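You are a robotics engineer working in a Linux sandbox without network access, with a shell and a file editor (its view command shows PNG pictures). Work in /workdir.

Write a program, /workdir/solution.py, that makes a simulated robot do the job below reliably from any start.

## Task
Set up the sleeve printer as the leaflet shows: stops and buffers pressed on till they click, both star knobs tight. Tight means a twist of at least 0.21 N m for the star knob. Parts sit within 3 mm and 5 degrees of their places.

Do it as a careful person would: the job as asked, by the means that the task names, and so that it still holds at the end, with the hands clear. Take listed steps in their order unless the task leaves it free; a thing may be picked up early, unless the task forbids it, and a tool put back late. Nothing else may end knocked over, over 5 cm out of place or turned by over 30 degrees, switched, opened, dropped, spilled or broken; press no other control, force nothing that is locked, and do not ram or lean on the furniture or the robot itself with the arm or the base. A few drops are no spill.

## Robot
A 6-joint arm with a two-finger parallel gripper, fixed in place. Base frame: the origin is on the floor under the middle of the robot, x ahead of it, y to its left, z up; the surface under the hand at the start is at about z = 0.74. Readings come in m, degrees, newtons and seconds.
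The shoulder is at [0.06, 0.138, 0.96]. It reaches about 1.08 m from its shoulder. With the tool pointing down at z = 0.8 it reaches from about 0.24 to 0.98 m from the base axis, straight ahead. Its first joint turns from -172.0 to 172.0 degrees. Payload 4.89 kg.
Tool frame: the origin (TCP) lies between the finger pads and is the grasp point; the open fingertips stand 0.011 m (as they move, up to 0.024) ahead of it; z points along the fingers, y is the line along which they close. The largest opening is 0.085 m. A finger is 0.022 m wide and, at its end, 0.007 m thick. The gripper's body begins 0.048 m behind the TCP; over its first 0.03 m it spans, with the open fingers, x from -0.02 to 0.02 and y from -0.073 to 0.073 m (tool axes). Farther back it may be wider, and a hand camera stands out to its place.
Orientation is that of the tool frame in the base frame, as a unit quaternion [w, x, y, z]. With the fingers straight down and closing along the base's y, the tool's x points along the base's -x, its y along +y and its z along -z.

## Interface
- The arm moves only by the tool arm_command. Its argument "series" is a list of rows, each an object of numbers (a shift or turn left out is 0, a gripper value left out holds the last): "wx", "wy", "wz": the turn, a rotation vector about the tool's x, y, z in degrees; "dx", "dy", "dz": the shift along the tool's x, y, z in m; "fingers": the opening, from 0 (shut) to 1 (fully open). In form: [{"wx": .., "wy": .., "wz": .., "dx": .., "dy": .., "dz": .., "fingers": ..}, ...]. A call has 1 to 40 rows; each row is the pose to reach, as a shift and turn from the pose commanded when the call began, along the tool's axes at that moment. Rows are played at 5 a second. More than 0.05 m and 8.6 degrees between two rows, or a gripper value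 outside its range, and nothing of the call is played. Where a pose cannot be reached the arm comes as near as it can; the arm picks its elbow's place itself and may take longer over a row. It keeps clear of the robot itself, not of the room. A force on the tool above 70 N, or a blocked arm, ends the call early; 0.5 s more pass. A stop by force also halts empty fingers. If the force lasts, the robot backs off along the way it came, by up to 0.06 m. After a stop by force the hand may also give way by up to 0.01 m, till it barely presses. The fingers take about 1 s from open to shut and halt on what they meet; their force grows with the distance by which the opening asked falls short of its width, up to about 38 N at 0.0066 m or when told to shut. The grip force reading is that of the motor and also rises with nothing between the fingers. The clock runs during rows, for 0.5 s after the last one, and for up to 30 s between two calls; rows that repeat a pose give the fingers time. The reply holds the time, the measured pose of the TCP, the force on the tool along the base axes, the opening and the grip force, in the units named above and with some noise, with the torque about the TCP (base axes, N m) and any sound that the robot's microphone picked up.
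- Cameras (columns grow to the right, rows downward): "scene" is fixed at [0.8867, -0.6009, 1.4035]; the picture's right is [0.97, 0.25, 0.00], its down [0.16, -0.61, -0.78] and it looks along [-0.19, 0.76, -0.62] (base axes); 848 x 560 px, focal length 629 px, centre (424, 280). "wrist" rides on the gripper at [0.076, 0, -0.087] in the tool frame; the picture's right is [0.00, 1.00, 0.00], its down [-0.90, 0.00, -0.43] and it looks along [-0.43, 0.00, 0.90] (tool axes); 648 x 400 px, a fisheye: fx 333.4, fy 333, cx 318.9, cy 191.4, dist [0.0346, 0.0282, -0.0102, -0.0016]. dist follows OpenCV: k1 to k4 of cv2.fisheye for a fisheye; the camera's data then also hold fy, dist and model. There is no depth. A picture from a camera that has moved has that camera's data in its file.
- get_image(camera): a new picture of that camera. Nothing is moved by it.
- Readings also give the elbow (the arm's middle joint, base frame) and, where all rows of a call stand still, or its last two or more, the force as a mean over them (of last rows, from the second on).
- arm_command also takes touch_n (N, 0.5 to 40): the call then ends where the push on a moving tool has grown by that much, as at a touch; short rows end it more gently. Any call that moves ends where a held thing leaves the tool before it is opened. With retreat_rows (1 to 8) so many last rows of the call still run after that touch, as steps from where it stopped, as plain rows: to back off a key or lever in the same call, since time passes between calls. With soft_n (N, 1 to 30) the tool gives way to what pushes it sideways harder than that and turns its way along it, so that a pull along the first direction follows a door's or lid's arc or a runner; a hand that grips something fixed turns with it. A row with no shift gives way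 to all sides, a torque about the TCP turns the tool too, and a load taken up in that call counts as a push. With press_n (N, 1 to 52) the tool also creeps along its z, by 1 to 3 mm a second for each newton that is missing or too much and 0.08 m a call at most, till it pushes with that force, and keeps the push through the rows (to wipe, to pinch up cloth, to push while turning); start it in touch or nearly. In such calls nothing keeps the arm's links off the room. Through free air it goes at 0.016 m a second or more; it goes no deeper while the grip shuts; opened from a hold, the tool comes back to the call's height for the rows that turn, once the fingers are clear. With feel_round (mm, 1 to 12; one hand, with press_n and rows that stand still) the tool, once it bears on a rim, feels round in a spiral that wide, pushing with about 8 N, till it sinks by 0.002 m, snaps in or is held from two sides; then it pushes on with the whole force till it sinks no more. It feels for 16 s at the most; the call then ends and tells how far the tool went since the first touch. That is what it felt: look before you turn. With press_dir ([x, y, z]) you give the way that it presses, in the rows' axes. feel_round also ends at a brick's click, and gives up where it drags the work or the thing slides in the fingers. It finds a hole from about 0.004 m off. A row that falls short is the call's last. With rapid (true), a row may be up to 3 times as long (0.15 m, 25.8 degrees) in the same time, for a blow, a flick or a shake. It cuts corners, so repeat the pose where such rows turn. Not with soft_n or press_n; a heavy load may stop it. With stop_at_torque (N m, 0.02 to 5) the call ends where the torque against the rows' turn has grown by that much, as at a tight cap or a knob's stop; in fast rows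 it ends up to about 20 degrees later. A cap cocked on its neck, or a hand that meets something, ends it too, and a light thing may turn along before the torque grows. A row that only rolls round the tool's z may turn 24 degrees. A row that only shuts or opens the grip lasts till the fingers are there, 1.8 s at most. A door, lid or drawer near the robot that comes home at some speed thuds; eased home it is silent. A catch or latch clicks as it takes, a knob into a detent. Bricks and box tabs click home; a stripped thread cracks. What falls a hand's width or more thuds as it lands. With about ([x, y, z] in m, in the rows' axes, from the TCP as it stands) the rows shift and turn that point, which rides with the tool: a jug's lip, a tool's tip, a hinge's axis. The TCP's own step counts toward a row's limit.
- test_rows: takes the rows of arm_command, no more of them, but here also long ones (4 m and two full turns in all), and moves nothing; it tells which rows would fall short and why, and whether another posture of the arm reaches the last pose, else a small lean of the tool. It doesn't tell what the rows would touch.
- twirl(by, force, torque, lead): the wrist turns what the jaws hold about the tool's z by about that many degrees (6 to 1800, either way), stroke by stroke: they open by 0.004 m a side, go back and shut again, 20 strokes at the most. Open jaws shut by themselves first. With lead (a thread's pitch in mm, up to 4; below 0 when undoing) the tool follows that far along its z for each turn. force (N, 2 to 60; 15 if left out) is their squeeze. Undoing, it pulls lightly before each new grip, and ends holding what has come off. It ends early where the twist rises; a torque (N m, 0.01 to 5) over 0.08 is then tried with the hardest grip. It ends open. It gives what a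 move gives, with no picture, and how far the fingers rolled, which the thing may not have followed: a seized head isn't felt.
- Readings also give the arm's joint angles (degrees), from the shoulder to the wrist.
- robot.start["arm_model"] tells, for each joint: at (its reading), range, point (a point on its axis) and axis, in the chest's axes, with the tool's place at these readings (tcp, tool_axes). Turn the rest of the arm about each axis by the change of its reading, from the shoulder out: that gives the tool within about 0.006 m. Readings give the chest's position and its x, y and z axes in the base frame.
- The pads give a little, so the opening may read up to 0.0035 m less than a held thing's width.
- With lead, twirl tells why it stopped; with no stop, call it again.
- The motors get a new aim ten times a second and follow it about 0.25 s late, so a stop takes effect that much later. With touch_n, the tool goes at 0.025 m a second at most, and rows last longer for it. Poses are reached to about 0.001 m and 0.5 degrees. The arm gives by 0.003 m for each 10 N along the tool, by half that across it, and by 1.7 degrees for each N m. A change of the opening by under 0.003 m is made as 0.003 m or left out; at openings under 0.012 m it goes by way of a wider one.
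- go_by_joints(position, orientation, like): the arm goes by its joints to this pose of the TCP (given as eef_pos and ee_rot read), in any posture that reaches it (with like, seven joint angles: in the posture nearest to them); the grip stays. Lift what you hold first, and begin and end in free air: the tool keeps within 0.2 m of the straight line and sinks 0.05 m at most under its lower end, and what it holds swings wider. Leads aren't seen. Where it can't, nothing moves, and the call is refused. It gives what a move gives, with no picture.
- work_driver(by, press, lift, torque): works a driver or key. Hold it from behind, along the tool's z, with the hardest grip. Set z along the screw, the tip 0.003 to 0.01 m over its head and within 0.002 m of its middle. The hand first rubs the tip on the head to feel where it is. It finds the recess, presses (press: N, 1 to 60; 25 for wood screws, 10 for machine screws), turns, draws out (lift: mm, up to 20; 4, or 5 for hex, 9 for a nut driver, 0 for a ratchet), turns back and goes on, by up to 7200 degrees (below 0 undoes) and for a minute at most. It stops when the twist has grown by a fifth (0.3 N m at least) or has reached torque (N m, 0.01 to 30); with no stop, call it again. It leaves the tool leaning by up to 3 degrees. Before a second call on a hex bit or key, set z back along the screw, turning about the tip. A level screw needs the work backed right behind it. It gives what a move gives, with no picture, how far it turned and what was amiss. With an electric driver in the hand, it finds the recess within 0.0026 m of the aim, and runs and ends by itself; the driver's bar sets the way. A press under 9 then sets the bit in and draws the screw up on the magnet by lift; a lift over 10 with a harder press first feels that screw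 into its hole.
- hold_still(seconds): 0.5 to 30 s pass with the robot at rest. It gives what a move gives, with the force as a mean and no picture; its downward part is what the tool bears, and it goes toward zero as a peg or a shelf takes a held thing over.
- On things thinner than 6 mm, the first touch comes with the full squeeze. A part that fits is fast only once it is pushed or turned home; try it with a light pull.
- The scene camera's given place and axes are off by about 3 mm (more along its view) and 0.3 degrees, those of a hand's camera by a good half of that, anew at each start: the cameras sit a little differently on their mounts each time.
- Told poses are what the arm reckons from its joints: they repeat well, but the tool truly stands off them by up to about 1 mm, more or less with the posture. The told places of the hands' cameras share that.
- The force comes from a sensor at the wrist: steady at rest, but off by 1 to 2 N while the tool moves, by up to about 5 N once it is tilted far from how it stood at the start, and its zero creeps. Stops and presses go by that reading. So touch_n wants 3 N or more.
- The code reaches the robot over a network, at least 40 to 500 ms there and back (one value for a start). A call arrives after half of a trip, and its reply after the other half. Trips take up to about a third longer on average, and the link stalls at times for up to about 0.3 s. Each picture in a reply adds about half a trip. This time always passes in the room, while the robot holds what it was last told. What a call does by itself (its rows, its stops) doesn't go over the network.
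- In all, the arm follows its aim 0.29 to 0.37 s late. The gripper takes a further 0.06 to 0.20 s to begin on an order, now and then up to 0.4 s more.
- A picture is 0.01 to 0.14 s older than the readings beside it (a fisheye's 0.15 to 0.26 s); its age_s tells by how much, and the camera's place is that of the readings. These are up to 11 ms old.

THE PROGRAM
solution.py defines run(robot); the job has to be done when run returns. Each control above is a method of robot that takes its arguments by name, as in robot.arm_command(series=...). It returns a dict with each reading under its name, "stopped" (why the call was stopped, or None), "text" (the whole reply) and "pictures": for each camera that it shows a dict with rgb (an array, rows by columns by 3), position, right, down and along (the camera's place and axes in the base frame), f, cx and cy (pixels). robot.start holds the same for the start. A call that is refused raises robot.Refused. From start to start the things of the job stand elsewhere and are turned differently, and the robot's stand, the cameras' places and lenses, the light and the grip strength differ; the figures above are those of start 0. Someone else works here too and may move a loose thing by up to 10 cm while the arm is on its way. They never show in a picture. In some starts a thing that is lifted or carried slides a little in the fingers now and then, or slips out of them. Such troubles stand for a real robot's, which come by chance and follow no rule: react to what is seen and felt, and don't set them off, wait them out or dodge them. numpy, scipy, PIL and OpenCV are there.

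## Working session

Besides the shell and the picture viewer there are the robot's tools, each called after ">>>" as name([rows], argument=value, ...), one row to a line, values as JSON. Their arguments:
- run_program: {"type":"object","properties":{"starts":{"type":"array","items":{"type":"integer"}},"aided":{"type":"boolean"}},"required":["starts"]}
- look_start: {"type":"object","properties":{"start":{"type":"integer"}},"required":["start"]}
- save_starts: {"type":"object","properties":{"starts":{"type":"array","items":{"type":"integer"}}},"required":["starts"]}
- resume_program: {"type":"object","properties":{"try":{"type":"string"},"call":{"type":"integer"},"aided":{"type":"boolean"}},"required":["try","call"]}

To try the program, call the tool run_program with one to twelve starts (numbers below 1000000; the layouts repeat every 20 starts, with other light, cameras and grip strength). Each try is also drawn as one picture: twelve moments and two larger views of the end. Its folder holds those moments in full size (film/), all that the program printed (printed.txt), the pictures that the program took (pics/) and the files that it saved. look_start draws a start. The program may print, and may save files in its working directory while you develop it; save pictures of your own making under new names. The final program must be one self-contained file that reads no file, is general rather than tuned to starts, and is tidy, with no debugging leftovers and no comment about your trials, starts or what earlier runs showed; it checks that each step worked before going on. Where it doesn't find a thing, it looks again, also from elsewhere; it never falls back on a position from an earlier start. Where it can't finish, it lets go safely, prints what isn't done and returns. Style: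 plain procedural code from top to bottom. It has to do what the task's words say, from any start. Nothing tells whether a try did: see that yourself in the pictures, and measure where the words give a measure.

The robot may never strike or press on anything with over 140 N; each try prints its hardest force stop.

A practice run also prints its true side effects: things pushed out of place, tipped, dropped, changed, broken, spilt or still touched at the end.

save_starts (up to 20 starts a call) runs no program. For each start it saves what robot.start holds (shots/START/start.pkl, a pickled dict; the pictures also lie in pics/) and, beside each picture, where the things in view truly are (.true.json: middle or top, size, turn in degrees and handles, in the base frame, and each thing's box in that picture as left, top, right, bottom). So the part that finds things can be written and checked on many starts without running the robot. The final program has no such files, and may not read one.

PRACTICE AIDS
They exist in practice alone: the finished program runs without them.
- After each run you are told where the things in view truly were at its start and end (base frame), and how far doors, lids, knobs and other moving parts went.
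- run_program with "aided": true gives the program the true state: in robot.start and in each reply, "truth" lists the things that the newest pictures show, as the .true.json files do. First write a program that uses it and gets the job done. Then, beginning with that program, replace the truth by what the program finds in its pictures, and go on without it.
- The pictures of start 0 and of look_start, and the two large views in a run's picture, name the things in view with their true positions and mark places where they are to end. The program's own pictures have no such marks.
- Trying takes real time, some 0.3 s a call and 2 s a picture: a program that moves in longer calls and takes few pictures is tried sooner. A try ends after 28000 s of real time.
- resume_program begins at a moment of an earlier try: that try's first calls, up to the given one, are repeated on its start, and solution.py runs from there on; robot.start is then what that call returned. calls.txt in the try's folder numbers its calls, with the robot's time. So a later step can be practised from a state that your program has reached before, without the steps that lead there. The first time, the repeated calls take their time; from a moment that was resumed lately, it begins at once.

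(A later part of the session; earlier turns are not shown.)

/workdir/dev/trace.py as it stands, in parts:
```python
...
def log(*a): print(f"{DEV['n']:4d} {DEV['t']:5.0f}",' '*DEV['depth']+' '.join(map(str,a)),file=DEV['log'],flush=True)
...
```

```bash
cd /workdir && cut -c1-230 runs/012_start2/log.txt | grep -v "refitted  " | head -230
```

```text
  44    97  calibrate 0.80 8 mount [ 74.   -0.7 -87. ][-20.1 -19.8  88.5] base [640.2  39.7 739.7][  0.1   0.1 -45.1] 
  44    97  calibrate 0.27 17 mount [ 74.   -0.6 -87.1][-20.  -19.8  88.4] base [640.1  39.7 739.9][  0.    0.1 -45. ] 
  52   124 survey missing [] (15s)
  61   154   refitted bed views 3 ok True sup 1.95 share 1.00 n 397 col 0.84 moved 0.4 
  61   154  measure bed True [457.  245.1 755.2] tilt 0.4 err [-0.   1.1  0.2] yaw -0.2 tilt 0.4/0 
  61   154  plan_move tip [-48.   0.   3.] w 56 open 68 lean 0/0 roll -20/42 to [ 0.  38.  27.4] 
  69   175  pick True w 56.0 F [0.1, 0.5, -2.8] off [-0.2  0.   0.7][-0.  -0.   0.2] first 0.72/53 [0.1 0.  0.5][-0.1 -0.1 -0.1] 
  77   193   follow_slide 3.37 err [-0.   0.6 -0.4] yaw 0.1 tilt 2.7/1 
  80   196   follow_slide 0.70 err [ 0.2  0.4 -0.3] yaw 0.0 tilt 0.2/2 
  81   200     > arm_command {'touch_n': 5} z 0.7918 F [-0.5, 0.3, -1.4] T [-0.05, -0.06, 0.01] w 0.056 stopped in row 10: the force on the tool changed by as much as was asked; the commanded pose now lies on the row's line, as fa
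  81   200   let_go at [-0.2 -0.1  0.3][-0.1  0.3  0. ] F [-0.5, 0.3, -1.4]
  83   204  insert True 
  92   226   refitted bed views 3 ok True sup 1.86 share 0.95 n 405 col 0.75 moved 0.4 
  92   226  measure bed True [666.9  66.8 776. ] tilt 0.2 err [-0.1  0.8  0. ] yaw 0.2 tilt 0.2/0 
  92   226  sits_on True [-0.3  0.1 -0.3][ 0.2 -0.   0.2] 
  92   226 install ======== bed done 
 105   252   refitted stop views 3 ok True sup 1.79 share 0.94 n 135 col 0.66 moved 0.3 
 105   252  measure stop True [ 744.5 -234.7  755.3] tilt 0.0 err [0.5 1.3 0.3] tilt 0.0/0 
 105   252  plan_move tip [-3.5  0.   3. ] w 18 open 30 lean 0/0 roll -1/49 to [-141.5   38.    27.4] 
 114   278  pick True w 18.0 F [-0.1, -0.4, -0.5] off [-0.1  0.  -0.5][ 0.  -0.1  0. ] first 0.64/42 [-1.9 -0.3  1.8][-1.3  1.5  0.1] 
 120   292   follow_slide 0.29 err [-0.1  0.7  0.2] tilt 0.2/1 
 121   295   let_go at [-0.3  0.3  0.6][0.2 0.  0.2] F [-0.2, -0.1, 1.7]
 123   300  insert True 
 132   321   refitted stop views 3 ok True sup 1.75 share 0.92 n 127 col 0.61 moved 0.5 
 132   321  measure stop True [566.8 166.8 777.5] tilt 0.0 err [-0.2  0.8 -0.5] tilt 0.0/0 
 132   321  sits_on True [-0.3  0.   0.4][  0.   -0.1 -12.1] 
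 136   334     > arm_command {'touch_n': 5} z 0.8112 F [-0.4, 0.2, 1.9] T [-0.01, -0.08, 0.0] w 0.0 stopped in row 7: the force on the tool changed by as much as was asked; the commanded pose now lies on the row's line, as far alo
 137   338     > arm_command {'press_n': 20} z 0.811 F [-2.7, 0.0, 21.1] T [0.03, 0.01, 0.0] w 0.0 
 138   342     > arm_command {'press_n': 35} z 0.8097 F [-5.2, -0.2, 34.2] T [0.04, 0.26, -0.03] w 0.0 heard: snap
 139   344  press_home True 
 139   344 install ======== stop done 
 153   372   refitted stop views 3 ok True sup 1.79 share 0.97 n 136 col 0.64 moved 0.3 
 153   372  measure stop True [ 945.5 -161.2  755. ] tilt 0.0 err [0.5 0.8 0. ] tilt 0.0/0 
 153   372  plan_move tip [-3.5  0.   3. ] w 18 open 30 lean 0/0 roll 43/-50 to [-70.   -0.5  27.4] 
 162   400  pick True w 17.6 F [-0.3, -0.3, 0.3] off [-1.5 -0.2  0.3][0. 0. 0.] first 0.69/32 [-1.9  0.1  1.9][-0.3  2.1  0. ] 
 170   418   follow_slide 1.10 err [ 0.6  1.7 -0.3] tilt 0.2/0 
 171   421   let_go at [ 0.5 -0.4  0.4][-0.   0.2 -0. ] F [-0.1, -0.1, 1.4]
 173   425  insert True 
 182   446   refitted stop views 3 ok True sup 1.77 share 0.94 n 126 col 0.62 moved 0.6 
 182   446  measure stop True [590.1  88.6 777.5] tilt 0.0 err [ 0.1  0.6 -0.5] tilt 0.0/0 
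 182   446  sits_on True [-0.  -0.2  0.5][-0.1 -0.1 88.2] 
 187   461     > arm_command {'touch_n': 5} z 0.8114 F [-1.2, 0.1, 1.4] T [0.0, -0.2, 0.01] w 0.0 stopped in row 7: the force on the tool changed by as much as was asked; the commanded pose now lies on the row's line, as far along
 188   465     > arm_command {'press_n': 20} z 0.8109 F [-4.3, 0.0, 19.6] T [0.1, 0.02, 0.01] w 0.0 
 189   469     > arm_command {'press_n': 35} z 0.8098 F [-6.4, 0.8, 35.7] T [0.08, 0.07, -0.01] w 0.0 heard: snap
 190   471  press_home True 
 190   471 install ======== stop done 
 205   503   refitted stop views 3 ok True sup 1.77 share 0.93 n 135 col 0.66 moved 0.3 
 205   503  measure stop True [ 798.1 -295.7  754.9] tilt 0.0 err [ 0.1  1.3 -0.1] tilt 0.0/0 
 205   503  plan_move tip [-3.5  0.   3. ] w 18 open 30 lean 0/0 roll -2/-58 to [70.  -0.5 27.4] 
 214   530  pick True w 17.6 F [-0.3, 0.1, 0.2] off [0.5 0.  0.5][ 0.  -0.1 -0. ] first 0.43/30 [ 1.7  0.2 -0.9][ 0.1 -3.9  0. ] 
 219   542   follow_slide 1.61 err [ 1.9  2.4 -3.7] tilt 2.9/0 
 224   549   follow_slide 1.82 err [ 3.1  2.9 -4.9] tilt 3.7/3 
 229   556   follow_slide 0.14 err [ 2.5  3.6 -4.3] tilt 0.0/6 
 230   558     > arm_command {'touch_n': 5} z 0.8044 F [-0.8, 0.1, 1.2] T [-0.02, -0.1, -0.01] w 0.0176 stopped in row 7: the force on the tool changed by as much as was asked; the commanded pose now lies on the row's line, as far
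 231   565     > arm_command {'press_n': 9, 'feel_round': 3} z 0.7954 F [-1.0, -0.4, 2.8] T [0.09, -0.11, -0.01] w 0.0176 the tool went since the first touch: [0.0025, 0.0026, -0.009] | stopped in row 5: it sank and bears again, o
 231   565   let_go at [ 3.3 -0.2 -3.3][-0.   0.1 -0.2] F [-1.0, -0.4, 2.8]
 233   569  insert True 
 242   589   refitted stop views 3 ok True sup 1.72 share 0.94 n 125 col 0.55 moved 0.8 
 242   589  measure stop True [689.3 -10.1 777.5] tilt 0.0 err [ 0.3  0.9 -0.5] tilt 0.0/0 
 242   589  sits_on True [-0.1  0.1  0.8][ -0.1  -0.1 106.6] 
 248   606     > arm_command {'touch_n': 5} z 0.8112 F [-0.2, -0.1, 2.3] T [0.04, -0.05, 0.0] w 0.0 stopped in row 7: the force on the tool changed by as much as was asked; the commanded pose now lies on the row's line, as far alo
 249   610     > arm_command {'press_n': 20} z 0.8109 F [-1.8, 1.0, 19.1] T [0.12, 0.02, 0.0] w 0.0 
 250   614     > arm_command {'press_n': 35} z 0.8099 F [-5.7, 1.7, 35.3] T [0.14, 0.15, -0.01] w 0.0 heard: snap
 251   616  press_home True 
 251   616 install ======== stop done 
 266   647   refitted buffer views 3 ok True sup 1.80 share 0.91 n 135 col 1.00 moved 0.4 
 266   647  measure buffer True [ 796.3 -186.3  756. ] tilt 0.0 err [0.3 0.7 0. ] tilt 0.0/0 
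 266   647  plan_move tip [0. 0. 3.] w 18 open 30 lean 0/0 roll 4/-3 to [-125.   -24.5   27.4] 
 276   674  pick True w 16.0 F [-1.5, -0.2, 0.3] off [ 0.1 -1.2 -0.4][-0.  -0.1  0. ] first 0.55/31 [ 0.9 -0.2 -1.1][-0.1  1.1 -0. ] 
 281   686   follow_slide 4.56 err [ 2.6  0.9 -3.2] tilt 3.7/0 
 286   692   follow_slide 0.87 err [ 2.5  0.8 -2.4] tilt 0.4/4 
 287   695     > arm_command {'touch_n': 5} z 0.8054 F [-1.2, -0.3, 1.4] T [0.04, -0.19, 0.0] w 0.0176 stopped in row 6: the force on the tool changed by as much as was asked; the commanded pose now lies on the row's line, as far 
 288   702     > arm_command {'press_n': 9, 'feel_round': 3} z 0.7954 F [-1.0, -0.8, 1.2] T [0.16, -0.06, 0.0] w 0.0176 the tool went since the first touch: [0.0025, 0.0, -0.0099] | stopped in row 5: it sank and bears again, or is
 288   702   let_go at [ 3.1 -0.  -1.9][ 0.3 -0.2  0.1] F [-1.0, -0.8, 1.2]
 290   706  insert True 
 300   730   refitted buffer views 3 ok True sup 1.86 share 0.94 n 135 col 1.00 moved 0.6 
 300   730  measure buffer True [534.7 110.4 778.1] tilt 0.0 err [-0.3  0.4  0.1] tilt 0.0/0 
 300   730  sits_on True [0.4 0.  0.5][-0.  -0.1 51.9] 
 305   745     > arm_command {'touch_n': 5} z 0.8125 F [-0.5, -0.5, 1.7] T [0.12, -0.06, 0.01] w 0.0 stopped in row 7: the force on the tool changed by as much as was asked; the commanded pose now lies on the row's line, as far al
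 306   749     > arm_command {'press_n': 20} z 0.8122 F [-5.0, 0.0, 19.5] T [0.07, 0.06, 0.01] w 0.0 
 307   752     > arm_command {'press_n': 35} z 0.8112 F [-8.7, 0.2, 35.1] T [0.07, 0.11, -0.01] w 0.0 heard: snap
 308   754  press_home True 
 308   754 install ======== buffer done 
 323   787   refitted buffer views 3 ok True sup 1.85 share 0.92 n 135 col 1.00 moved 0.8 
 323   787  measure buffer True [ 842.4 -274.6  755.6] tilt 0.0 err [ 0.4  0.4 -0.4] tilt 0.0/0 
 323   787  plan_move tip [0. 0. 3.] w 18 open 30 lean 0/0 roll -2/-3 to [125.  -24.5  27.4] 
 332   810  pick True w 16.4 F [-0.4, -0.8, -0.2] off [ 0.  -0.  -0.3][ 0.   0.1 -0. ] first 0.50/24 [ 1.1  0.3 -0.1][ 0.1 -4.7  0. ] 
 339   825   follow_slide 3.88 err [ 2.5  0.5 -3.3] tilt 7.3/0 
 343   834   follow_slide 0.41 err [ 3.2 -0.2 -3.2] tilt 0.4/7 
 344   836     > arm_command {'touch_n': 5} z 0.7988 F [0.7, -1.0, 0.3] T [0.11, -0.08, 0.0] w 0.018 stopped in row 9: the force on the tool changed by as much as was asked; the commanded pose now lies on the row's line, as far al
 344   836   let_go at [ 1.6 -0.1  2.4][ 0.3 -0.1  0. ] F [0.7, -1.0, 0.3]
 346   840  insert True 
 356   865   refitted buffer views 3 ok True sup 1.85 share 0.95 n 135 col 1.00 moved 0.9 
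 356   865  measure buffer True [711.4 -66.  778. ] tilt 0.0 err [ 0.4  1.  -0. ] tilt 0.0/0 
 356   865  sits_on True [0.  0.1 0.9][ 0.  -0.1 19.6] 
 360   878     > arm_command {'touch_n': 5} z 0.8126 F [-0.1, -0.4, 2.0] T [0.06, -0.04, 0.0] w 0.0 stopped in row 7: the force on the tool changed by as much as was asked; the commanded pose now lies on the row's line, as far alo
 361   882     > arm_command {'press_n': 20} z 0.8122 F [-2.8, 1.6, 21.1] T [0.09, 0.06, 0.0] w 0.0 
 362   886     > arm_command {'press_n': 35} z 0.8111 F [-6.0, 2.1, 32.6] T [0.14, 0.0, 0.01] w 0.0 heard: snap
 363   888  press_home True 
 363   888 install ======== buffer done 
 373   915   refitted screen views 3 ok True sup 1.65 share 0.92 n 872 col 0.69 moved 0.4 
 373   915  measure screen True [335.7 396.5 756.7] tilt 4.3 err [-0.3  0.5 -0.3] yaw 0.5 tilt 4.3/4 
 373   915  plan_move tip [35.  62.5  5.5] w 25 open 37 lean 4/0 roll -12/-139 to [ 0. 38. 47.] 
 381   938  pick True w 24.8 F [-0.2, 0.4, -1.7] off [-0.2  0.2 -0.3][ 0.  -0.4 -0.2] first 0.81/97 [ 0.1  0.  -0.6][ 0.3 -0.3  0. ] 
 391   959   follow_slide 1.14 err [0.1 0.8 0.2] yaw 0.0 tilt 0.4/0 
 392   966     > arm_command {'touch_n': 5} z 0.8169 F [-1.3, -0.8, -1.6] T [0.18, -0.35, 0.0] w 0.0248 stopped in row 28: the force on the tool changed by as much as was asked; the commanded pose now lies on the row's line, as fa
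 392   966   let_go at [0.  0.2 0.8][0.1 0.1 0.2] F [-1.3, -0.8, -1.6]
 394   970  insert True 
 403   989   refitted screen views 3 ok True sup 1.49 share 0.88 n 817 col 0.56 moved 0.7 
 403   989  measure screen True [667.4  67.1 797.9] tilt 0.2 err [ 0.4  1.1 -0.1] yaw -0.2 tilt 0.2/0 
 403   989  sits_on True [-0.2  0.7  0. ][ 0.2 -0.1 -0.2] 
 403   989 install ======== screen done 
 416  1015   refitted plate views 3 ok True sup 1.79 share 0.91 n 235 col 0.76 moved 0.1 
 416  1015  measure plate True [ 816.4 -151.9  750.3] tilt 0.0 err [0.4 0.1 0.3] yaw -0.1 tilt 0.0/0 
 416  1015  plan_move tip [0.  0.  1.5] w 24 open 36 lean 0/0 roll 22/49 to [-90.  100.5  69. ] 
 426  1041  pick True w 23.9 F [-0.3, 0.0, -0.2] off [-0.2  0.   0.3][ 0.  -0.   0.3] first 0.88/56 [-0.1  0.   0.4][ 0.1 -0.5  0. ] 
 433  1054   follow_slide 1.66 err [ 0.3  0.3 -0.4] yaw -1.1 tilt 1.0/0 
 436  1058   follow_slide 0.16 err [ 0.5  0.3 -0.4] yaw -1.1 tilt 0.3/1 
 437  1062     > arm_command {'touch_n': 5} z 0.8354 F [-0.3, -0.9, 1.4] T [0.16, -0.07, 0.01] w 0.0239 stopped in row 17: the force on the tool changed by as much as was asked; the commanded pose now lies on the row's line, as fa
 437  1062   let_go at [0.  0.2 0.5][-0.   0.3 -0.1] F [-0.3, -0.9, 1.4]
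 439  1066  insert True 
 448  1087   refitted plate views 3 ok True sup 1.26 share 0.76 n 216 col 0.38 moved 0.4 
 448  1087  measure plate True [647.8 174.6 813.7] tilt 0.0 err [-0.2  0.6 -0.3] yaw -0.1 tilt 0.0/0 
 448  1087  sits_on True [-0.1  0.3  0.2][   0.2    0.1 -179.1] 
 448  1087 install ======== plate done 
 461  1114   refitted plate views 3 ok True sup 1.77 share 0.89 n 235 col 0.77 moved 0.3 
 461  1114  measure plate True [ 874.9 -206.3  750.4] tilt 0.0 err [0.9 0.7 0.4] yaw -0.2 tilt 0.0/0 
 461  1114  plan_move tip [0.  0.  1.5] w 24 open 36 lean 0/0 roll 20/38 to [ 90.  100.5  69. ] 
 470  1137  pick True w 23.9 F [0.3, -0.8, 0.0] off [-0.   0.   0.8][-0.  -0.2  0.2] first 0.73/56 [-0.3  0.1 -0. ][0.1 1.1 0. ] 
 474  1144   follow_slide 0.77 err [-0.   0.1 -0.7] yaw -0.1 tilt 0.3/0 
 475  1148     > arm_command {'touch_n': 5} z 0.8358 F [-0.7, -0.6, 1.1] T [0.11, -0.11, 0.0] w 0.0239 stopped in row 16: the force on the tool changed by as much as was asked; the commanded pose now lies on the row's line, as far
 475  1148   let_go at [-0.1  0.2  0.7][-0.1 -0.4 -0.1] F [-0.7, -0.6, 1.1]
 477  1152  insert True 
 486  1173   refitted plate views 3 ok True sup 1.32 share 0.77 n 222 col 0.38 moved 0.8 
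 486  1173  measure plate True [774.7  47.5 813.8] tilt 0.0 err [-0.3  0.5 -0.2] yaw 0.1 tilt 0.0/0 
 486  1173  sits_on True [-0.5  0.2  0.6][ 0.  -0.1  0.1] 
 486  1173 install ======== plate done 
 499  1199   refitted knob views 3 ok True sup 1.78 share 0.88 n 160 col 0.71 moved 0.5 
 499  1199  measure knob True [ 854.8 -117.8  757.7] tilt 0.0 err [-0.2  1.2 -0.3] yaw -0.1 tilt 0.0/0 
 499  1199  plan_move tip [0. 0. 9.] w 30.6 open 42.6 lean 0/0 roll 70/-11 to [-90.  100.5  78. ] 
 508  1219  pick True w 28.4 F [-0.1, -1.4, 0.3] off [-0.5 -0.2 -0. ][ 0.  -0.   1.1] first 0.93/40 [-1.4  0.1  2.4][-0.1 -1.  -1. ] 
 515  1233   follow_slide 0.84 err [ 0.6  0.4 -0.3] yaw -0.9 tilt 0.1/0 
 516  1236     > arm_command {'touch_n': 5} z 0.8586 F [-1.0, -0.4, -0.3] T [0.04, -0.11, 0.0] w 0.0284 stopped in row 8: the force on the tool changed by as much as was asked; the commanded pose now lies on the row's line, as far
 516  1236   let_go at [-0.6  0.   0.4][-0.1 -0.1  0.1] F [-1.0, -0.4, -0.3]
 518  1240  insert True 
 527  1261   refitted knob views 3 ok True sup 1.48 share 0.86 n 161 col 0.72 moved 0.8 
 527  1261  measure knob True [646.9 174.3 837.2] tilt 1.3 err [-0.1  0.3 -0.8] yaw 0.3 tilt 1.3/0 
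 527  1261  sits_on True [-0.8 -0.5  7.2][ 1.   0.7 61.3] 
 532  1342     > twirl {'by': 1800, 'lead': 1.25, 'torque': 0.3} z 0.8577 F [-0.1, -0.7, 0.6] T [0.12, -0.01, -0.01] w 0.0439 fingers rolled: 1060.0 | strokes: 7
 533  1408     > twirl {'by': 1800, 'lead': 1.25, 'torque': 0.3} z 0.8558 F [-0.6, -1.3, 0.0] T [0.2, -0.07, 0.01] w 0.0439 fingers rolled: 900.0 | strokes: 6
 534  1444     > twirl {'by': 1800, 'lead': 1.25, 'torque': 0.3} z 0.8556 F [-0.9, -0.4, -0.3] T [0.08, -0.12, -0.01] w 0.0439 fingers rolled: 200.0 | strokes: 4 | stopped: the twist at the wrist rose to the torque asked for
 535  1446  tighten True 
 544  1468   refitted knob views 3 ok True sup 1.55 share 0.90 n 153 col 0.68 moved 1.1 
 544  1468  measure knob True [646.6 174.3 830.2] tilt 0.0 err [-0.4  0.3  0.2] yaw 0.4 tilt 0.0/0 
 544  1468  sits_on True [-0.7 -0.8  0.1][   0.1   -0.  -133.6] 
 544  1468  sits_on True [-0.7 -0.8  0.1][   0.1   -0.  -133.6] 
 544  1468 install ======== knob done 
 557  1495   refitted knob views 3 ok True sup 1.72 share 0.88 n 162 col 0.77 moved 0.2 
 557  1495  measure knob True [ 891.5 -154.7  757.5] tilt 0.0 err [ 0.5  1.3 -0.5] yaw 0.1 tilt 0.0/0 
 557  1495  plan_move tip [0. 0. 9.] w 30.6 open 42.6 lean 0/0 roll -43/-22 to [ 90.  100.5  78. ] 
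 565  1515  pick True w 28.4 F [-0.7, -1.5, -0.4] off [-0.6 -0.1  0.2][-0.  -0.1  0.5] first 0.80/40 [-1.2 -0.   2.1][-0.3 -0.5  0.1] 
 575  1532   follow_slide 1.02 err [ 1.2  0.7 -0.6] yaw -0.8 tilt 0.5/1 
 576  1535     > arm_command {'touch_n': 5} z 0.8583 F [-1.1, 0.2, 0.8] T [0.02, -0.13, 0.0] w 0.0284 stopped in row 9: the force on the tool changed by as much as was asked; the commanded pose now lies on the row's line, as far a
 576  1535   let_go at [0.4 0.1 0.2][0.3 0.2 0.2] F [-1.1, 0.2, 0.8]
 578  1539  insert True 
 587  1560   refitted knob views 3 ok True sup 1.46 share 0.84 n 161 col 0.73 moved 1.1 
 587  1560  measure knob True [774.3  47.5 837.9] tilt 1.7 err [ 0.3  1.5 -0.1] yaw -0.4 tilt 1.7/0 
 587  1560  sits_on True [-1.2 -0.1  8.2][ 1.2  1.1 60.6] 
 592  1641     > twirl {'by': 1800, 'lead': 1.25, 'torque': 0.3} z 0.857 F [-0.6, -0.9, 0.0] T [0.14, -0.06, 0.01] w 0.0439 fingers rolled: 1070.0 | strokes: 7
 593  1707     > twirl {'by': 1800, 'lead': 1.25, 'torque': 0.3} z 0.8536 F [-0.8, -0.1, 0.3] T [0.02, -0.09, 0.0] w 0.0439 fingers rolled: 900.0 | strokes: 6
 594  1742     > twirl {'by': 1800, 'lead': 1.25, 'torque': 0.3} z 0.8533 F [-0.7, -0.4, 0.5] T [0.07, -0.08, 0.0] w 0.0439 fingers rolled: 200.0 | strokes: 4 | stopped: the twist at the wrist rose to the torque asked for
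 595  1744  tighten True 
 604  1766   refitted knob views 3 ok True sup 1.59 share 0.91 n 157 col 0.77 moved 0.8 
 604  1766  measure knob True [774.4  47.2 830.2] tilt 0.0 err [0.4 1.2 0.2] yaw 0.4 tilt 0.0/0 
 604  1766  sits_on True [-0.5 -0.3  0.5][   0.1   -0.  -138.6] 
 604  1766  sits_on True [-0.5 -0.3  0.5][   0.1   -0.  -138.6] 
 604  1766 install ======== knob done 
 616  1792   refitted pack views 3 ok True sup 1.49 share 0.90 n 364 col 0.43 moved 0.2 
 616  1792  measure pack True [1008.2 -243.4  755.8] tilt 0.4 err [ 0.2  0.6 -0.2] yaw -0.5 tilt 0.4/0 
 616  1792  plan_move tip [-16.3   0.    4.5] w 44 open 56 lean 15/15 roll -42/35 to [-52.  -94.   27.4] 
 625  1817  pick True w 43.9 F [-0.7, -0.5, -0.7] off [-0.7  0.3 -0.4][-0.   0.1 -0.2] first 0.83/48 [ 0.5 -0.1 -0.5][-0.1  0.1  0.1] 
 632  1834   follow_slide 0.34 err [ 1.   1.  -0.4] yaw -0.0 tilt 0.4/0 
 633  1836   let_go at [-0.1  0.2 -0.3][-0.1  0.1 -0.1] F [0.3, 0.5, 0.8]
 635  1840  insert True 
 645  1864   refitted pack views 3 ok True sup 1.55 share 0.84 n 330 col 0.44 moved 0.6 
 645  1864  measure pack True [536.8  10.  776.9] tilt 0.0 err [ 0.8  1.  -0.1] yaw -0.2 tilt 0.0/0 
 645  1864  sits_on True [-0.1 -0.1 -0.6][ 0.  -0.1 -0.2] 
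 645  1864 install ======== pack done 
 653  1883   refitted squeegee views 3 ok True sup 1.66 share 0.76 n 243 col 0.99 moved 0.6 
 653  1883  measure squeegee True [928.2 -75.8 787.1] tilt 0.1 err [ 0.2  1.2 -0.9] yaw -0.0 tilt 0.1/0 
 653  1883  plan_move tip [ 0.  0. 49.] w 17 open 29 lean 0/0 roll 29/22 to [120.  -94.   27.4] 
 660  1900  pick True w 17.3 F [-0.3, -0.3, -0.1] off [-0.1 -0.4  0.1][0.  0.3 0.4] first 0.69/51 [ 0.3 -0.1 -1. ][-0.2  0.5  0.1] 
 667  1914   follow_slide 4.42 err [0.9 0.1 0.2] yaw -1.2 tilt 1.2/0 
 672  1921   follow_slide 1.02 err [-0.3  0.3 -0.1] yaw -1.2 tilt 0.4/1 
 673  1925     > arm_command {'touch_n': 5} z 0.8434 F [-0.3, -0.9, 2.2] T [0.15, -0.04, 0.02] w 0.0167 stopped in row 15: the force on the tool changed by as much as was asked; the commanded pose now lies on the row's line, as fa
 673  1925   let_go at [-0.3 -0.1  3.1][ 0.1  0.4 -0.2] F [-0.3, -0.9, 2.2]
 675  1929  insert True 
 685  1951   refitted squeegee views 3 ok True sup 1.64 share 0.79 n 231 col 0.94 moved 2.0 
 685  1951  measure squeegee True [ 658.8 -111.3  808.1] tilt 0.1 err [ 0.8  0.7 -0.9] yaw -0.5 tilt 0.1/0 
 685  1951  sits_on True [-0.1  0.5  1.9][ 0.1 -0.1  0.5] 
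 685  1951 install ======== squeegee done 
 685  1951 end; real 1815 cpu 55
```

View /workdir/runs/012_start2/film.png

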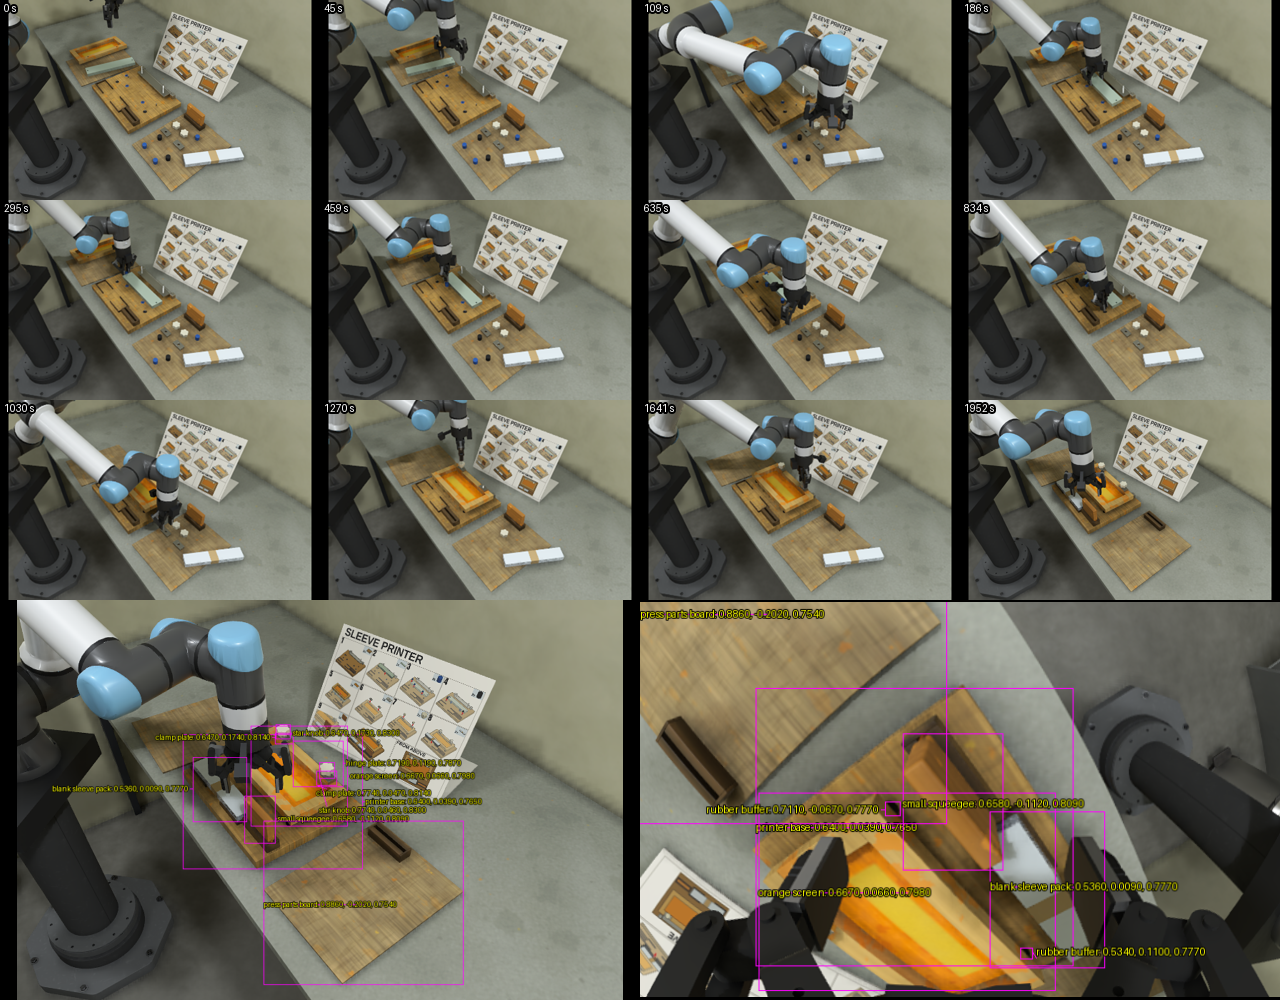

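```bash
cd /workdir && cat > dev/lg.sh <<'E'
#!/bin/sh
# lg.sh RUN [from-call] [to-call]: short log
awk -v a=${2:-0} -v b=${3:-99999} '$1+0>=a && $1+0<=b' /workdir/runs/$1/log.txt | grep -v -E "refitted [a-z]+ views . ok True sup 1\.[5-9]|insert True|press_home True|press_n.: (20|35)|sits_on True|stopped in row [0-9]+: the force on the tool changed" | sed -E 's/ +/ /g' | cut -c1-${W:-170}
E
chmod +x dev/lg.sh; dev/lg.sh 012_start14
```

```text
 44 104 calibrate 2.55 8 mount [ 74.3 0.9 -88.1][-20.1 -20. 88.4] base [675.4 215.7 739.8][ 0. -0. -45.] 
 44 104 calibrate 0.22 17 mount [ 74.6 0.4 -88. ][-20.3 -20. 88.4] base [675.4 215.7 739.8][ -0.1 -0. -45. ] 
 53 132 survey missing [] (17s)
 62 170 measure bed True [498. 393.2 754.7] tilt 0.1 err [ 0. 0.2 -0.3] yaw 0.3 tilt 0.1/0 
 62 170 plan_move tip [-48. 0. 3.] w 56 open 68 lean 0/0 roll -24/58 to [ 0. 38. 27.4] 
 70 192 pick True w 56.2 F [0.1, 0.3, -4.0] off [-0.1 -0. 0.1][0. 0.3 0. ] first 0.79/52 [ 0. -0. 0.4][0.1 0.1 0. ] 
 80 215 follow_slide 0.61 err [0.3 0.2 0.1] yaw 0.1 tilt 0.2/0 
 81 219 let_go at [-0.1 0. -0.1][ 0.2 -0.1 0.1] F [-0.1, 0.4, -0.8]
 92 246 measure bed True [702.6 242.4 775.7] tilt 0.5 err [ 0.6 -0.6 -0.3] yaw 0.1 tilt 0.5/0 
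 92 246 install ======== bed done 
 105 276 measure stop True [746. -62.7 755.4] tilt 0.9 err [-0. 0.3 0.4] tilt 0.9/0 
 105 276 plan_move tip [-3.5 0. 3. ] w 18 open 30 lean 1/0 roll 10/66 to [-141.5 38. 27.4] 
 110 293 reach_for FAILED [ 0.7 0.1 -39.7][-0. -0.1 0.1] err [-42. -57.7 0.4] tilt 0.9/0 
 110 293 pick False w 30.2 F [0.3, 0.0, 0.0] 
 125 329 refitted stop views 3 ok False sup 0.42 share 0.48 n 120 col 0.00 moved 12.6 
 125 329 measure stop False [746. -62.7 755.4] tilt 0.9 err [-42. -57.7 0.4] tilt 0.9/0 
 158 398 survey missing [] (8s)
 171 433 measure stop True [787.6 -5.3 755.1] tilt 0.0 err [-0.4 -0.3 0.1] tilt 0.0/0 
 171 433 plan_move tip [-3.5 0. 3. ] w 18 open 30 lean 0/0 roll 2/66 to [-141.5 38. 27.4] 
 180 461 pick True w 17.6 F [0.9, 0.6, -0.8] off [-0.9 -0.1 -0. ][0. 0.1 0. ] first 0.87/31 [-1.8 -0.1 2.2][-0.7 0.7 0. ] 
 187 478 follow_slide 0.75 err [ 0.2 -0.4 -0.3] tilt 0.2/0 
 188 481 let_go at [0.2 0. 1. ][-0.1 -0.1 -0.1] F [0.3, 0.3, 0.2]
 199 508 measure stop True [602.3 343.1 777.3] tilt 0.0 err [ 0.3 0.1 -0.7] tilt 0.0/0 
 208 534 install ======== stop done (18s)
 223 569 measure stop True [845.8 -33.9 755.4] tilt 0.0 err [-0.2 0.1 0.4] tilt 0.0/0 
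 223 569 plan_move tip [-3.5 0. 3. ] w 18 open 30 lean 0/0 roll -1/-32 to [-70. -0.5 27.4] 
 232 598 pick True w 17.6 F [0.9, 0.4, -1.1] off [ 0.5 -0.5 -0.4][-0. -0.1 0.1] first 0.88/32 [-1.1 -0.3 1.9][-2.2 -1.1 0. ] 
 242 620 follow_slide 0.73 err [ 0.8 -0.3 0.4] tilt 0.2/0 
 243 624 let_go at [-0.1 -0.3 1. ][ 0.2 -0.1 -0.2] F [0.8, 1.1, 2.6]
 255 652 measure stop True [625.4 265. 777.5] tilt 0.0 err [ 0.4 0. -0.5] tilt 0.0/0 
 263 678 install ======== stop done 
 278 712 measure stop True [972.4 -12. 755.1] tilt 0.0 err [0.4 0. 0.1] tilt 0.0/0 
 278 712 plan_move tip [-3.5 0. 3. ] w 18 open 30 lean 0/0 roll 5/-42 to [70. -0.5 27.4] 
 287 740 pick True w 17.6 F [1.2, 0.0, -0.8] off [-0.4 -0.3 0.3][-0. 0.1 -0.1] first 0.88/34 [-1.4 0.1 2.1][-0.2 -0.7 -0. ] 
 291 750 follow_slide 0.69 err [ 0.7 -0.1 -0.2] tilt 0.1/0 
 292 754 let_go at [ 0.1 -0.4 0.6][-0.2 -0.1 -0.2] F [1.2, 0.4, 0.7]
 303 781 measure stop True [724.6 165.9 777.6] tilt 0.0 err [ 0.6 -0.1 -0.4] tilt 0.0/0 
 309 802 install ======== stop done 
 324 837 measure buffer True [ 832.4 -120.9 755.8] tilt 0.0 err [ 0.4 0.1 -0.2] tilt 0.0/0 
 324 837 plan_move tip [0. 0. 3.] w 18 open 30 lean 0/0 roll -2/1 to [-125. -24.5 27.4] 
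 333 863 pick True w 15.8 F [1.7, 0.3, 0.0] off [ 0.2 -1. -0.1][ 0. -0.3 -0. ] first 0.67/24 [-0.7 -0. 0.6][-0.1 0.5 0. ] 
 337 874 follow_slide 11.73 err [-11.5 -3.4 13. ] tilt 5.6/0 
 337 874 insert False [-11.5 0.9 27.9][-0.2 -5.6 0.2] 
 340 888 travel FAILED goal [ 844.6 -124.6 770.3][ -25.4 -172.5 -1.4] at [ 844.4 -123.8 773.5][ -25.6 -172.4 -0.9] 
 340 888 let_go at [-0.5 0.7 3. ][-0.3 0. -0.1] F [1.5, 1.3, 1.4]
 342 892 put_down True 
 352 918 measure buffer True [ 841.6 -123.1 755.9] tilt 0.0 err [ 0.6 -0.1 -0.1] tilt 0.0/0 
 352 918 plan_move tip [0. 0. 3.] w 18 open 30 lean 0/0 roll -4/1 to [-125. -24.5 27.4] 
 360 942 pick True w 15.8 F [1.7, 0.1, -0.3] off [ 0.1 -1.1 0.2][0. 0.1 0.1] first 0.62/26 [-0.3 -0.3 0.6][-0.4 0. 0. ] 
 364 954 follow_slide 7.30 err [-3. -0.4 3.8] tilt 9.7/1 
 364 954 insert False [-1.7 1.8 17.8][ 0.6 -9.7 0. ] 
 369 971 let_go at [ 0.1 -0.1 3. ][-0. -0.1 0.2] F [1.5, 0.9, 2.0]
 371 976 put_down True 
 386 1010 measure buffer True [ 842.1 -124.2 755.8] tilt 0.0 err [ 0.1 -0.2 -0.2] tilt 0.0/0 
 386 1010 plan_move tip [0. 0. 3.] w 18 open 30 lean 0/0 roll -7/1 to [-125. -24.5 27.4] 
 395 1037 pick True w 15.8 F [1.2, 0.6, 0.2] off [ 0.2 -1. 0.4][-0. -0. 0.] first 0.71/24 [-0.1 -0. 0.3][-0.4 -0.8 -0. ] 
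 403 1056 follow_slide 4.89 err [-0.4 -0.5 0.8] tilt 6.3/0 
 415 1080 follow_slide 0.89 err [-0.3 -0.3 0.8] tilt 0.2/6 
 416 1083 let_go at [-0.1 0. 2.2][-0.1 0. 0.2] F [1.8, 1.3, 1.2]
 428 1114 measure buffer True [569.8 286.7 778.2] tilt 0.0 err [-0.2 -0.3 0.2] tilt 0.0/0 
 434 1134 install ======== buffer done (6s)
 449 1172 measure buffer True [1040.4 50.2 755.9] tilt 0.0 err [ 0.4 0.2 -0.1] tilt 0.0/0 
 449 1172 plan_move tip [-3.5 0. 12.5] w 18 open 30 lean 15/15 roll 1/-2 to [125. -24.5 27.4] 
 458 1200 pick True w 15.5 F [3.1, 0.6, -0.4] off [-0.1 -0.6 0.4][ 0. -0. 0.] first 0.67/24 [-2.3 0. 2.1][ 0. 2.5 -0. ] 
 465 1216 follow_slide 1.77 err [ 0.7 -0.6 -1.1] tilt 2.7/0 
 468 1221 follow_slide 0.40 err [ 1.5 -0.2 -0.8] tilt 0.2/3 
 470 1233 > arm_command {'press_n': 9, 'feel_round': 3} z 0.8048 F [2.1, -0.3, 0.0] T [-0.13, 0.31, -0.03] w 0.0176 the tool went since the first touch: [0.0004, 0.0, 0.0
 470 1233 let_go at [1. 0.3 0.3][0.6 0.3 1.2] F [2.1, -0.3, 0.0]
 482 1264 measure buffer True [746.5 110.2 778.3] tilt 0.0 err [0.5 0.2 0.3] tilt 0.0/0 
 488 1284 install ======== buffer done 
 498 1314 measure screen True [380. 558.2 756.9] tilt 0.2 err [ 0. 0.2 -0.1] yaw -0.4 tilt 0.2/0 
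 498 1314 plan_move tip [-35. 62.5 5.5] w 25 open 37 lean 0/0 roll 34/60 to [ 0. 38. 47.] 
 506 1337 pick True w 24.8 F [1.6, 0.6, -3.0] off [-1. -0.1 -0.1][0. 0.1 0. ] first 0.85/96 [ 0.1 0.1 -0.7][-0. -0.1 -0.1] 
 511 1348 follow_slide 1.17 err [ 0.4 -0.4 -0.4] yaw 0.1 tilt 0.1/0 
 512 1355 let_go at [0.5 0. 0.6][ 0.2 -0. 0.2] F [3.6, 0.7, 2.0]
 523 1383 refitted screen views 3 ok True sup 1.42 share 0.80 n 818 col 0.59 moved 0.7 
 523 1383 measure screen True [702.2 242.2 798.3] tilt 0.3 err [0.2 0.2 0.3] yaw 0.3 tilt 0.3/0 
 523 1383 install ======== screen done 
 536 1412 measure plate True [870.4 27.6 750.2] tilt 0.0 err [ 0.4 -0.4 0.2] yaw -0.1 tilt 0.0/0 
 536 1412 plan_move tip [0. 0. 1.5] w 24 open 36 lean 0/0 roll 54/64 to [-90. 100.5 69. ] 
 544 1434 pick True w 24.1 F [1.6, 0.5, -0.4] off [-0.4 0.1 -0.1][0. 0. 0.3] first 0.83/59 [-0.1 0. 0.4][ 0.1 -0.4 0.1] 
 554 1454 follow_slide 0.70 err [ 0.1 -0.2 -0.9] yaw -0.3 tilt 0.3/0 
 555 1459 let_go at [-0.4 0.5 0.3][ 0.1 0.3 -0.2] F [1.8, 0.1, 2.5]
 566 1485 measure plate True [682.8 351.3 813.7] tilt 0.0 err [-0.2 0.3 -0.3] yaw -0.2 tilt 0.0/0 
 566 1485 install ======== plate done 
 579 1516 measure plate True [882.7 -60.6 750.2] tilt 0.0 err [0.7 0.4 0.2] yaw 0.1 tilt 0.0/0 
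 579 1516 plan_move tip [0. 0. 3.] w 24 open 36 lean 0/0 roll -61/52 to [ 90. 100.5 69. ] 
 590 1546 pick True w 24.1 F [2.6, 0.7, -0.9] off [-0.1 0.1 -0.3][ 0. -0. -0.5] first 0.90/59 [-0.5 -0. 1.5][-0.1 -1.6 0.2] 
 597 1563 follow_slide 1.65 err [-0.5 0.3 0.5] yaw 0.2 tilt 2.5/0 
 597 1563 insert False [-0.8 -0.3 29.2][ 0. 2.6 -0.8] 
 601 1578 let_go at [0.4 0.2 2. ][-0. 0.2 0.2] F [2.7, 0.7, 0.2]
 603 1582 put_down True 
 618 1617 measure plate True [936.8 -2. 750. ] tilt 0.0 err [ 0.8 -0. -0. ] yaw 0.2 tilt 0.0/0 
 618 1617 plan_move tip [0. 0. 3.] w 24 open 36 lean 0/0 roll -9/52 to [ 90. 100.5 69. ] 
 629 1646 pick True w 24.1 F [2.3, 0.5, -0.9] off [-0.5 -0.1 0.2][0. 0.2 0. ] first 0.93/56 [-0.4 -0. 0.8][ 0. -0.4 0.1] 
 633 1655 follow_slide 0.96 err [ 0.1 -0. -0.3] yaw -0.1 tilt 0.0/0 
 634 1660 let_go at [ 0.4 -0.2 -0.1][ 0. 0. -0.] F [1.3, 1.0, 3.2]
 645 1687 refitted plate views 3 ok True sup 1.42 share 0.85 n 214 col 0.36 moved 0.9 
 645 1687 measure plate True [809.8 223.1 814.1] tilt 0.0 err [-0.2 0.1 0.1] yaw 0.2 tilt 0.0/0 
 645 1687 install ======== plate done 
 658 1714 measure knob True [874.2 114.6 757.8] tilt 0.5 err [ 0.2 -0.4 -0.2] yaw 0.7 tilt 0.5/0 
 658 1714 plan_move tip [0. 0. 9.] w 30.6 open 42.6 lean 0/0 roll -14/4 to [-90. 100.5 78. ] 
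 667 1739 pick True w 28.8 F [1.7, 0.1, -1.5] off [-0. -0.2 0.3][-0. 0. -0.1] first 0.93/40 [-1.8 -0.2 3. ][-0.7 -2.8 0. ] 
 674 1753 follow_slide 0.70 err [-0.4 -0.5 -0.6] yaw 0.7 tilt 0.1/0 
 675 1756 let_go at [-0.6 0.2 0.5][ 0.3 -0.1 -0.3] F [2.3, 0.0, -0.2]
 686 1784 measure knob True [682.3 350.2 837.9] tilt 0.5 err [ 0.3 0.2 -0.1] yaw 0.6 tilt 0.5/0 
 691 1865 > twirl {'by': 1800, 'lead': 1.25, 'torque': 0.3} z 0.8577 F [2.0, 0.0, -0.7] T [-0.03, 0.29, -0.03] w 0.0439 fingers rolled: 1050.0 | strokes: 7
 692 1931 > twirl {'by': 1800, 'lead': 1.25, 'torque': 0.3} z 0.8557 F [1.7, 1.0, 0.0] T [-0.18, 0.23, -0.02] w 0.0439 fingers rolled: 900.0 | strokes: 6
 693 1968 > twirl {'by': 1800, 'lead': 1.25, 'torque': 0.3} z 0.8556 F [2.3, 0.5, 0.1] T [-0.13, 0.32, -0.04] w 0.0439 fingers rolled: 201.0 | strokes: 4 | stopped: the t
 694 1970 tighten True 
 703 1993 measure knob True [682.6 350.3 830.3] tilt 0.0 err [0.6 0.3 0.3] yaw -0.3 tilt 0.0/0 
 703 1993 install ======== knob done 
 716 2022 measure knob True [800. -50. 757.8] tilt 0.0 err [ 0. 0. -0.2] yaw -0.2 tilt 0.0/0 
 716 2022 plan_move tip [0. 0. 9.] w 30.6 open 42.6 lean 0/0 roll 25/-8 to [ 90. 100.5 78. ] 
 725 2046 pick True w 28.4 F [2.6, 0.9, -0.5] off [-0.1 -0.2 -0.4][ 0. -0. -0.] first 0.95/40 [-1.9 0.2 3. ][ 0.2 -3.1 -0. ] 
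 732 2060 follow_slide 1.55 err [-0.5 0.1 -0.2] yaw -1.2 tilt 2.3/0 
 735 2064 follow_slide 0.41 err [ 0.3 -0.9 -0.6] yaw -1.0 tilt 0.2/2 
 736 2067 let_go at [-0.3 -0.2 0.4][-0.2 0.4 -0.1] F [2.3, 1.2, 0.2]
 747 2094 measure knob True [810.1 223.2 837.7] tilt 1.0 err [ 0.1 0.2 -0.3] yaw 0.0 tilt 1.0/0 
 752 2174 > twirl {'by': 1800, 'lead': 1.25, 'torque': 0.3} z 0.8569 F [3.5, 0.6, -0.3] T [-0.1, 0.48, -0.02] w 0.0439 fingers rolled: 1060.0 | strokes: 7
 753 2241 > twirl {'by': 1800, 'lead': 1.25, 'torque': 0.3} z 0.8549 F [3.1, 0.5, -0.3] T [-0.08, 0.44, -0.02] w 0.0439 fingers rolled: 900.0 | strokes: 6
 754 2277 > twirl {'by': 1800, 'lead': 1.25, 'torque': 0.3} z 0.8545 F [1.8, 0.2, -0.1] T [-0.05, 0.26, -0.01] w 0.0439 fingers rolled: 200.0 | strokes: 4 | stopped: the 
 755 2279 tighten True 
 764 2303 measure knob True [809.8 223.1 830.2] tilt 0.0 err [-0.2 0.1 0.2] yaw -0.5 tilt 0.0/0 
 764 2303 install ======== knob done 
 773 2325 measure pack True [ 938.6 -175.9 755.3] tilt 3.0 err [0.6 0.1 0.3] yaw -0.3 tilt 3.0/4 
 773 2325 plan_move tip [0. 0. 3.] w 44 open 56 lean 3/0 roll 77/51 to [-52. -94. 27.4] 
 781 2347 pick True w 43.9 F [3.2, -0.1, -1.2] off [-0. 0.1 -0.2][ 0. 0.1 -0.1] first 1.00/39 [ 0.1 0.1 -0.2][ 0.6 -0.1 0. ] 
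 791 2370 follow_slide 11.43 err [ 0.1 0. -0.7] yaw -0.2 tilt 0.3/0 
 799 2383 follow_slide 0.19 err [-0. -0.2 -0.3] yaw -0.1 tilt 0.2/0 
 800 2386 let_go at [-0. -0.1 -0.5][ 0.2 0.1 -0.1] F [2.5, -0.2, 0.7]
 811 2414 measure pack True [572.3 186. 776.8] tilt 0.4 err [ 0.3 0. -0.2] yaw -0.1 tilt 0.4/0 
 811 2414 install ======== pack done 
 819 2434 measure squeegee True [958.6 109.8 787.3] tilt 0.6 err [ 0.6 -0.2 -0.7] yaw -0.2 tilt 0.6/0 
 819 2434 plan_move tip [ 0. 0. 49.] w 17 open 29 lean 1/0 roll 44/39 to [120. -94. 27.4] 
 827 2453 pick True w 16.9 F [2.5, -0.4, -1.0] off [ 0.3 -0.3 -0.2][-0. -0.3 0.3] first 0.66/47 [ 0.3 0.1 -1.1][0.4 0.4 0.1] 
 837 2474 follow_slide 2.05 err [-0.2 0.3 -0.7] yaw -0.4 tilt 0.1/0 
 839 2476 follow_slide 1.23 err [-0.4 0.4 -0.3] yaw -0.0 tilt 0.1/0 
 840 2481 let_go at [ 0.6 -0. 2.3][ 0.1 0.2 -0. ] F [3.0, -0.1, 0.5]
 851 2508 measure squeegee True [694.1 64.2 807.9] tilt 0.2 err [ 0.1 0.2 -1.1] yaw 0.5 tilt 0.2/0 
 851 2508 install ======== squeegee done 
 851 2508 end; real 2163 cpu 74
```

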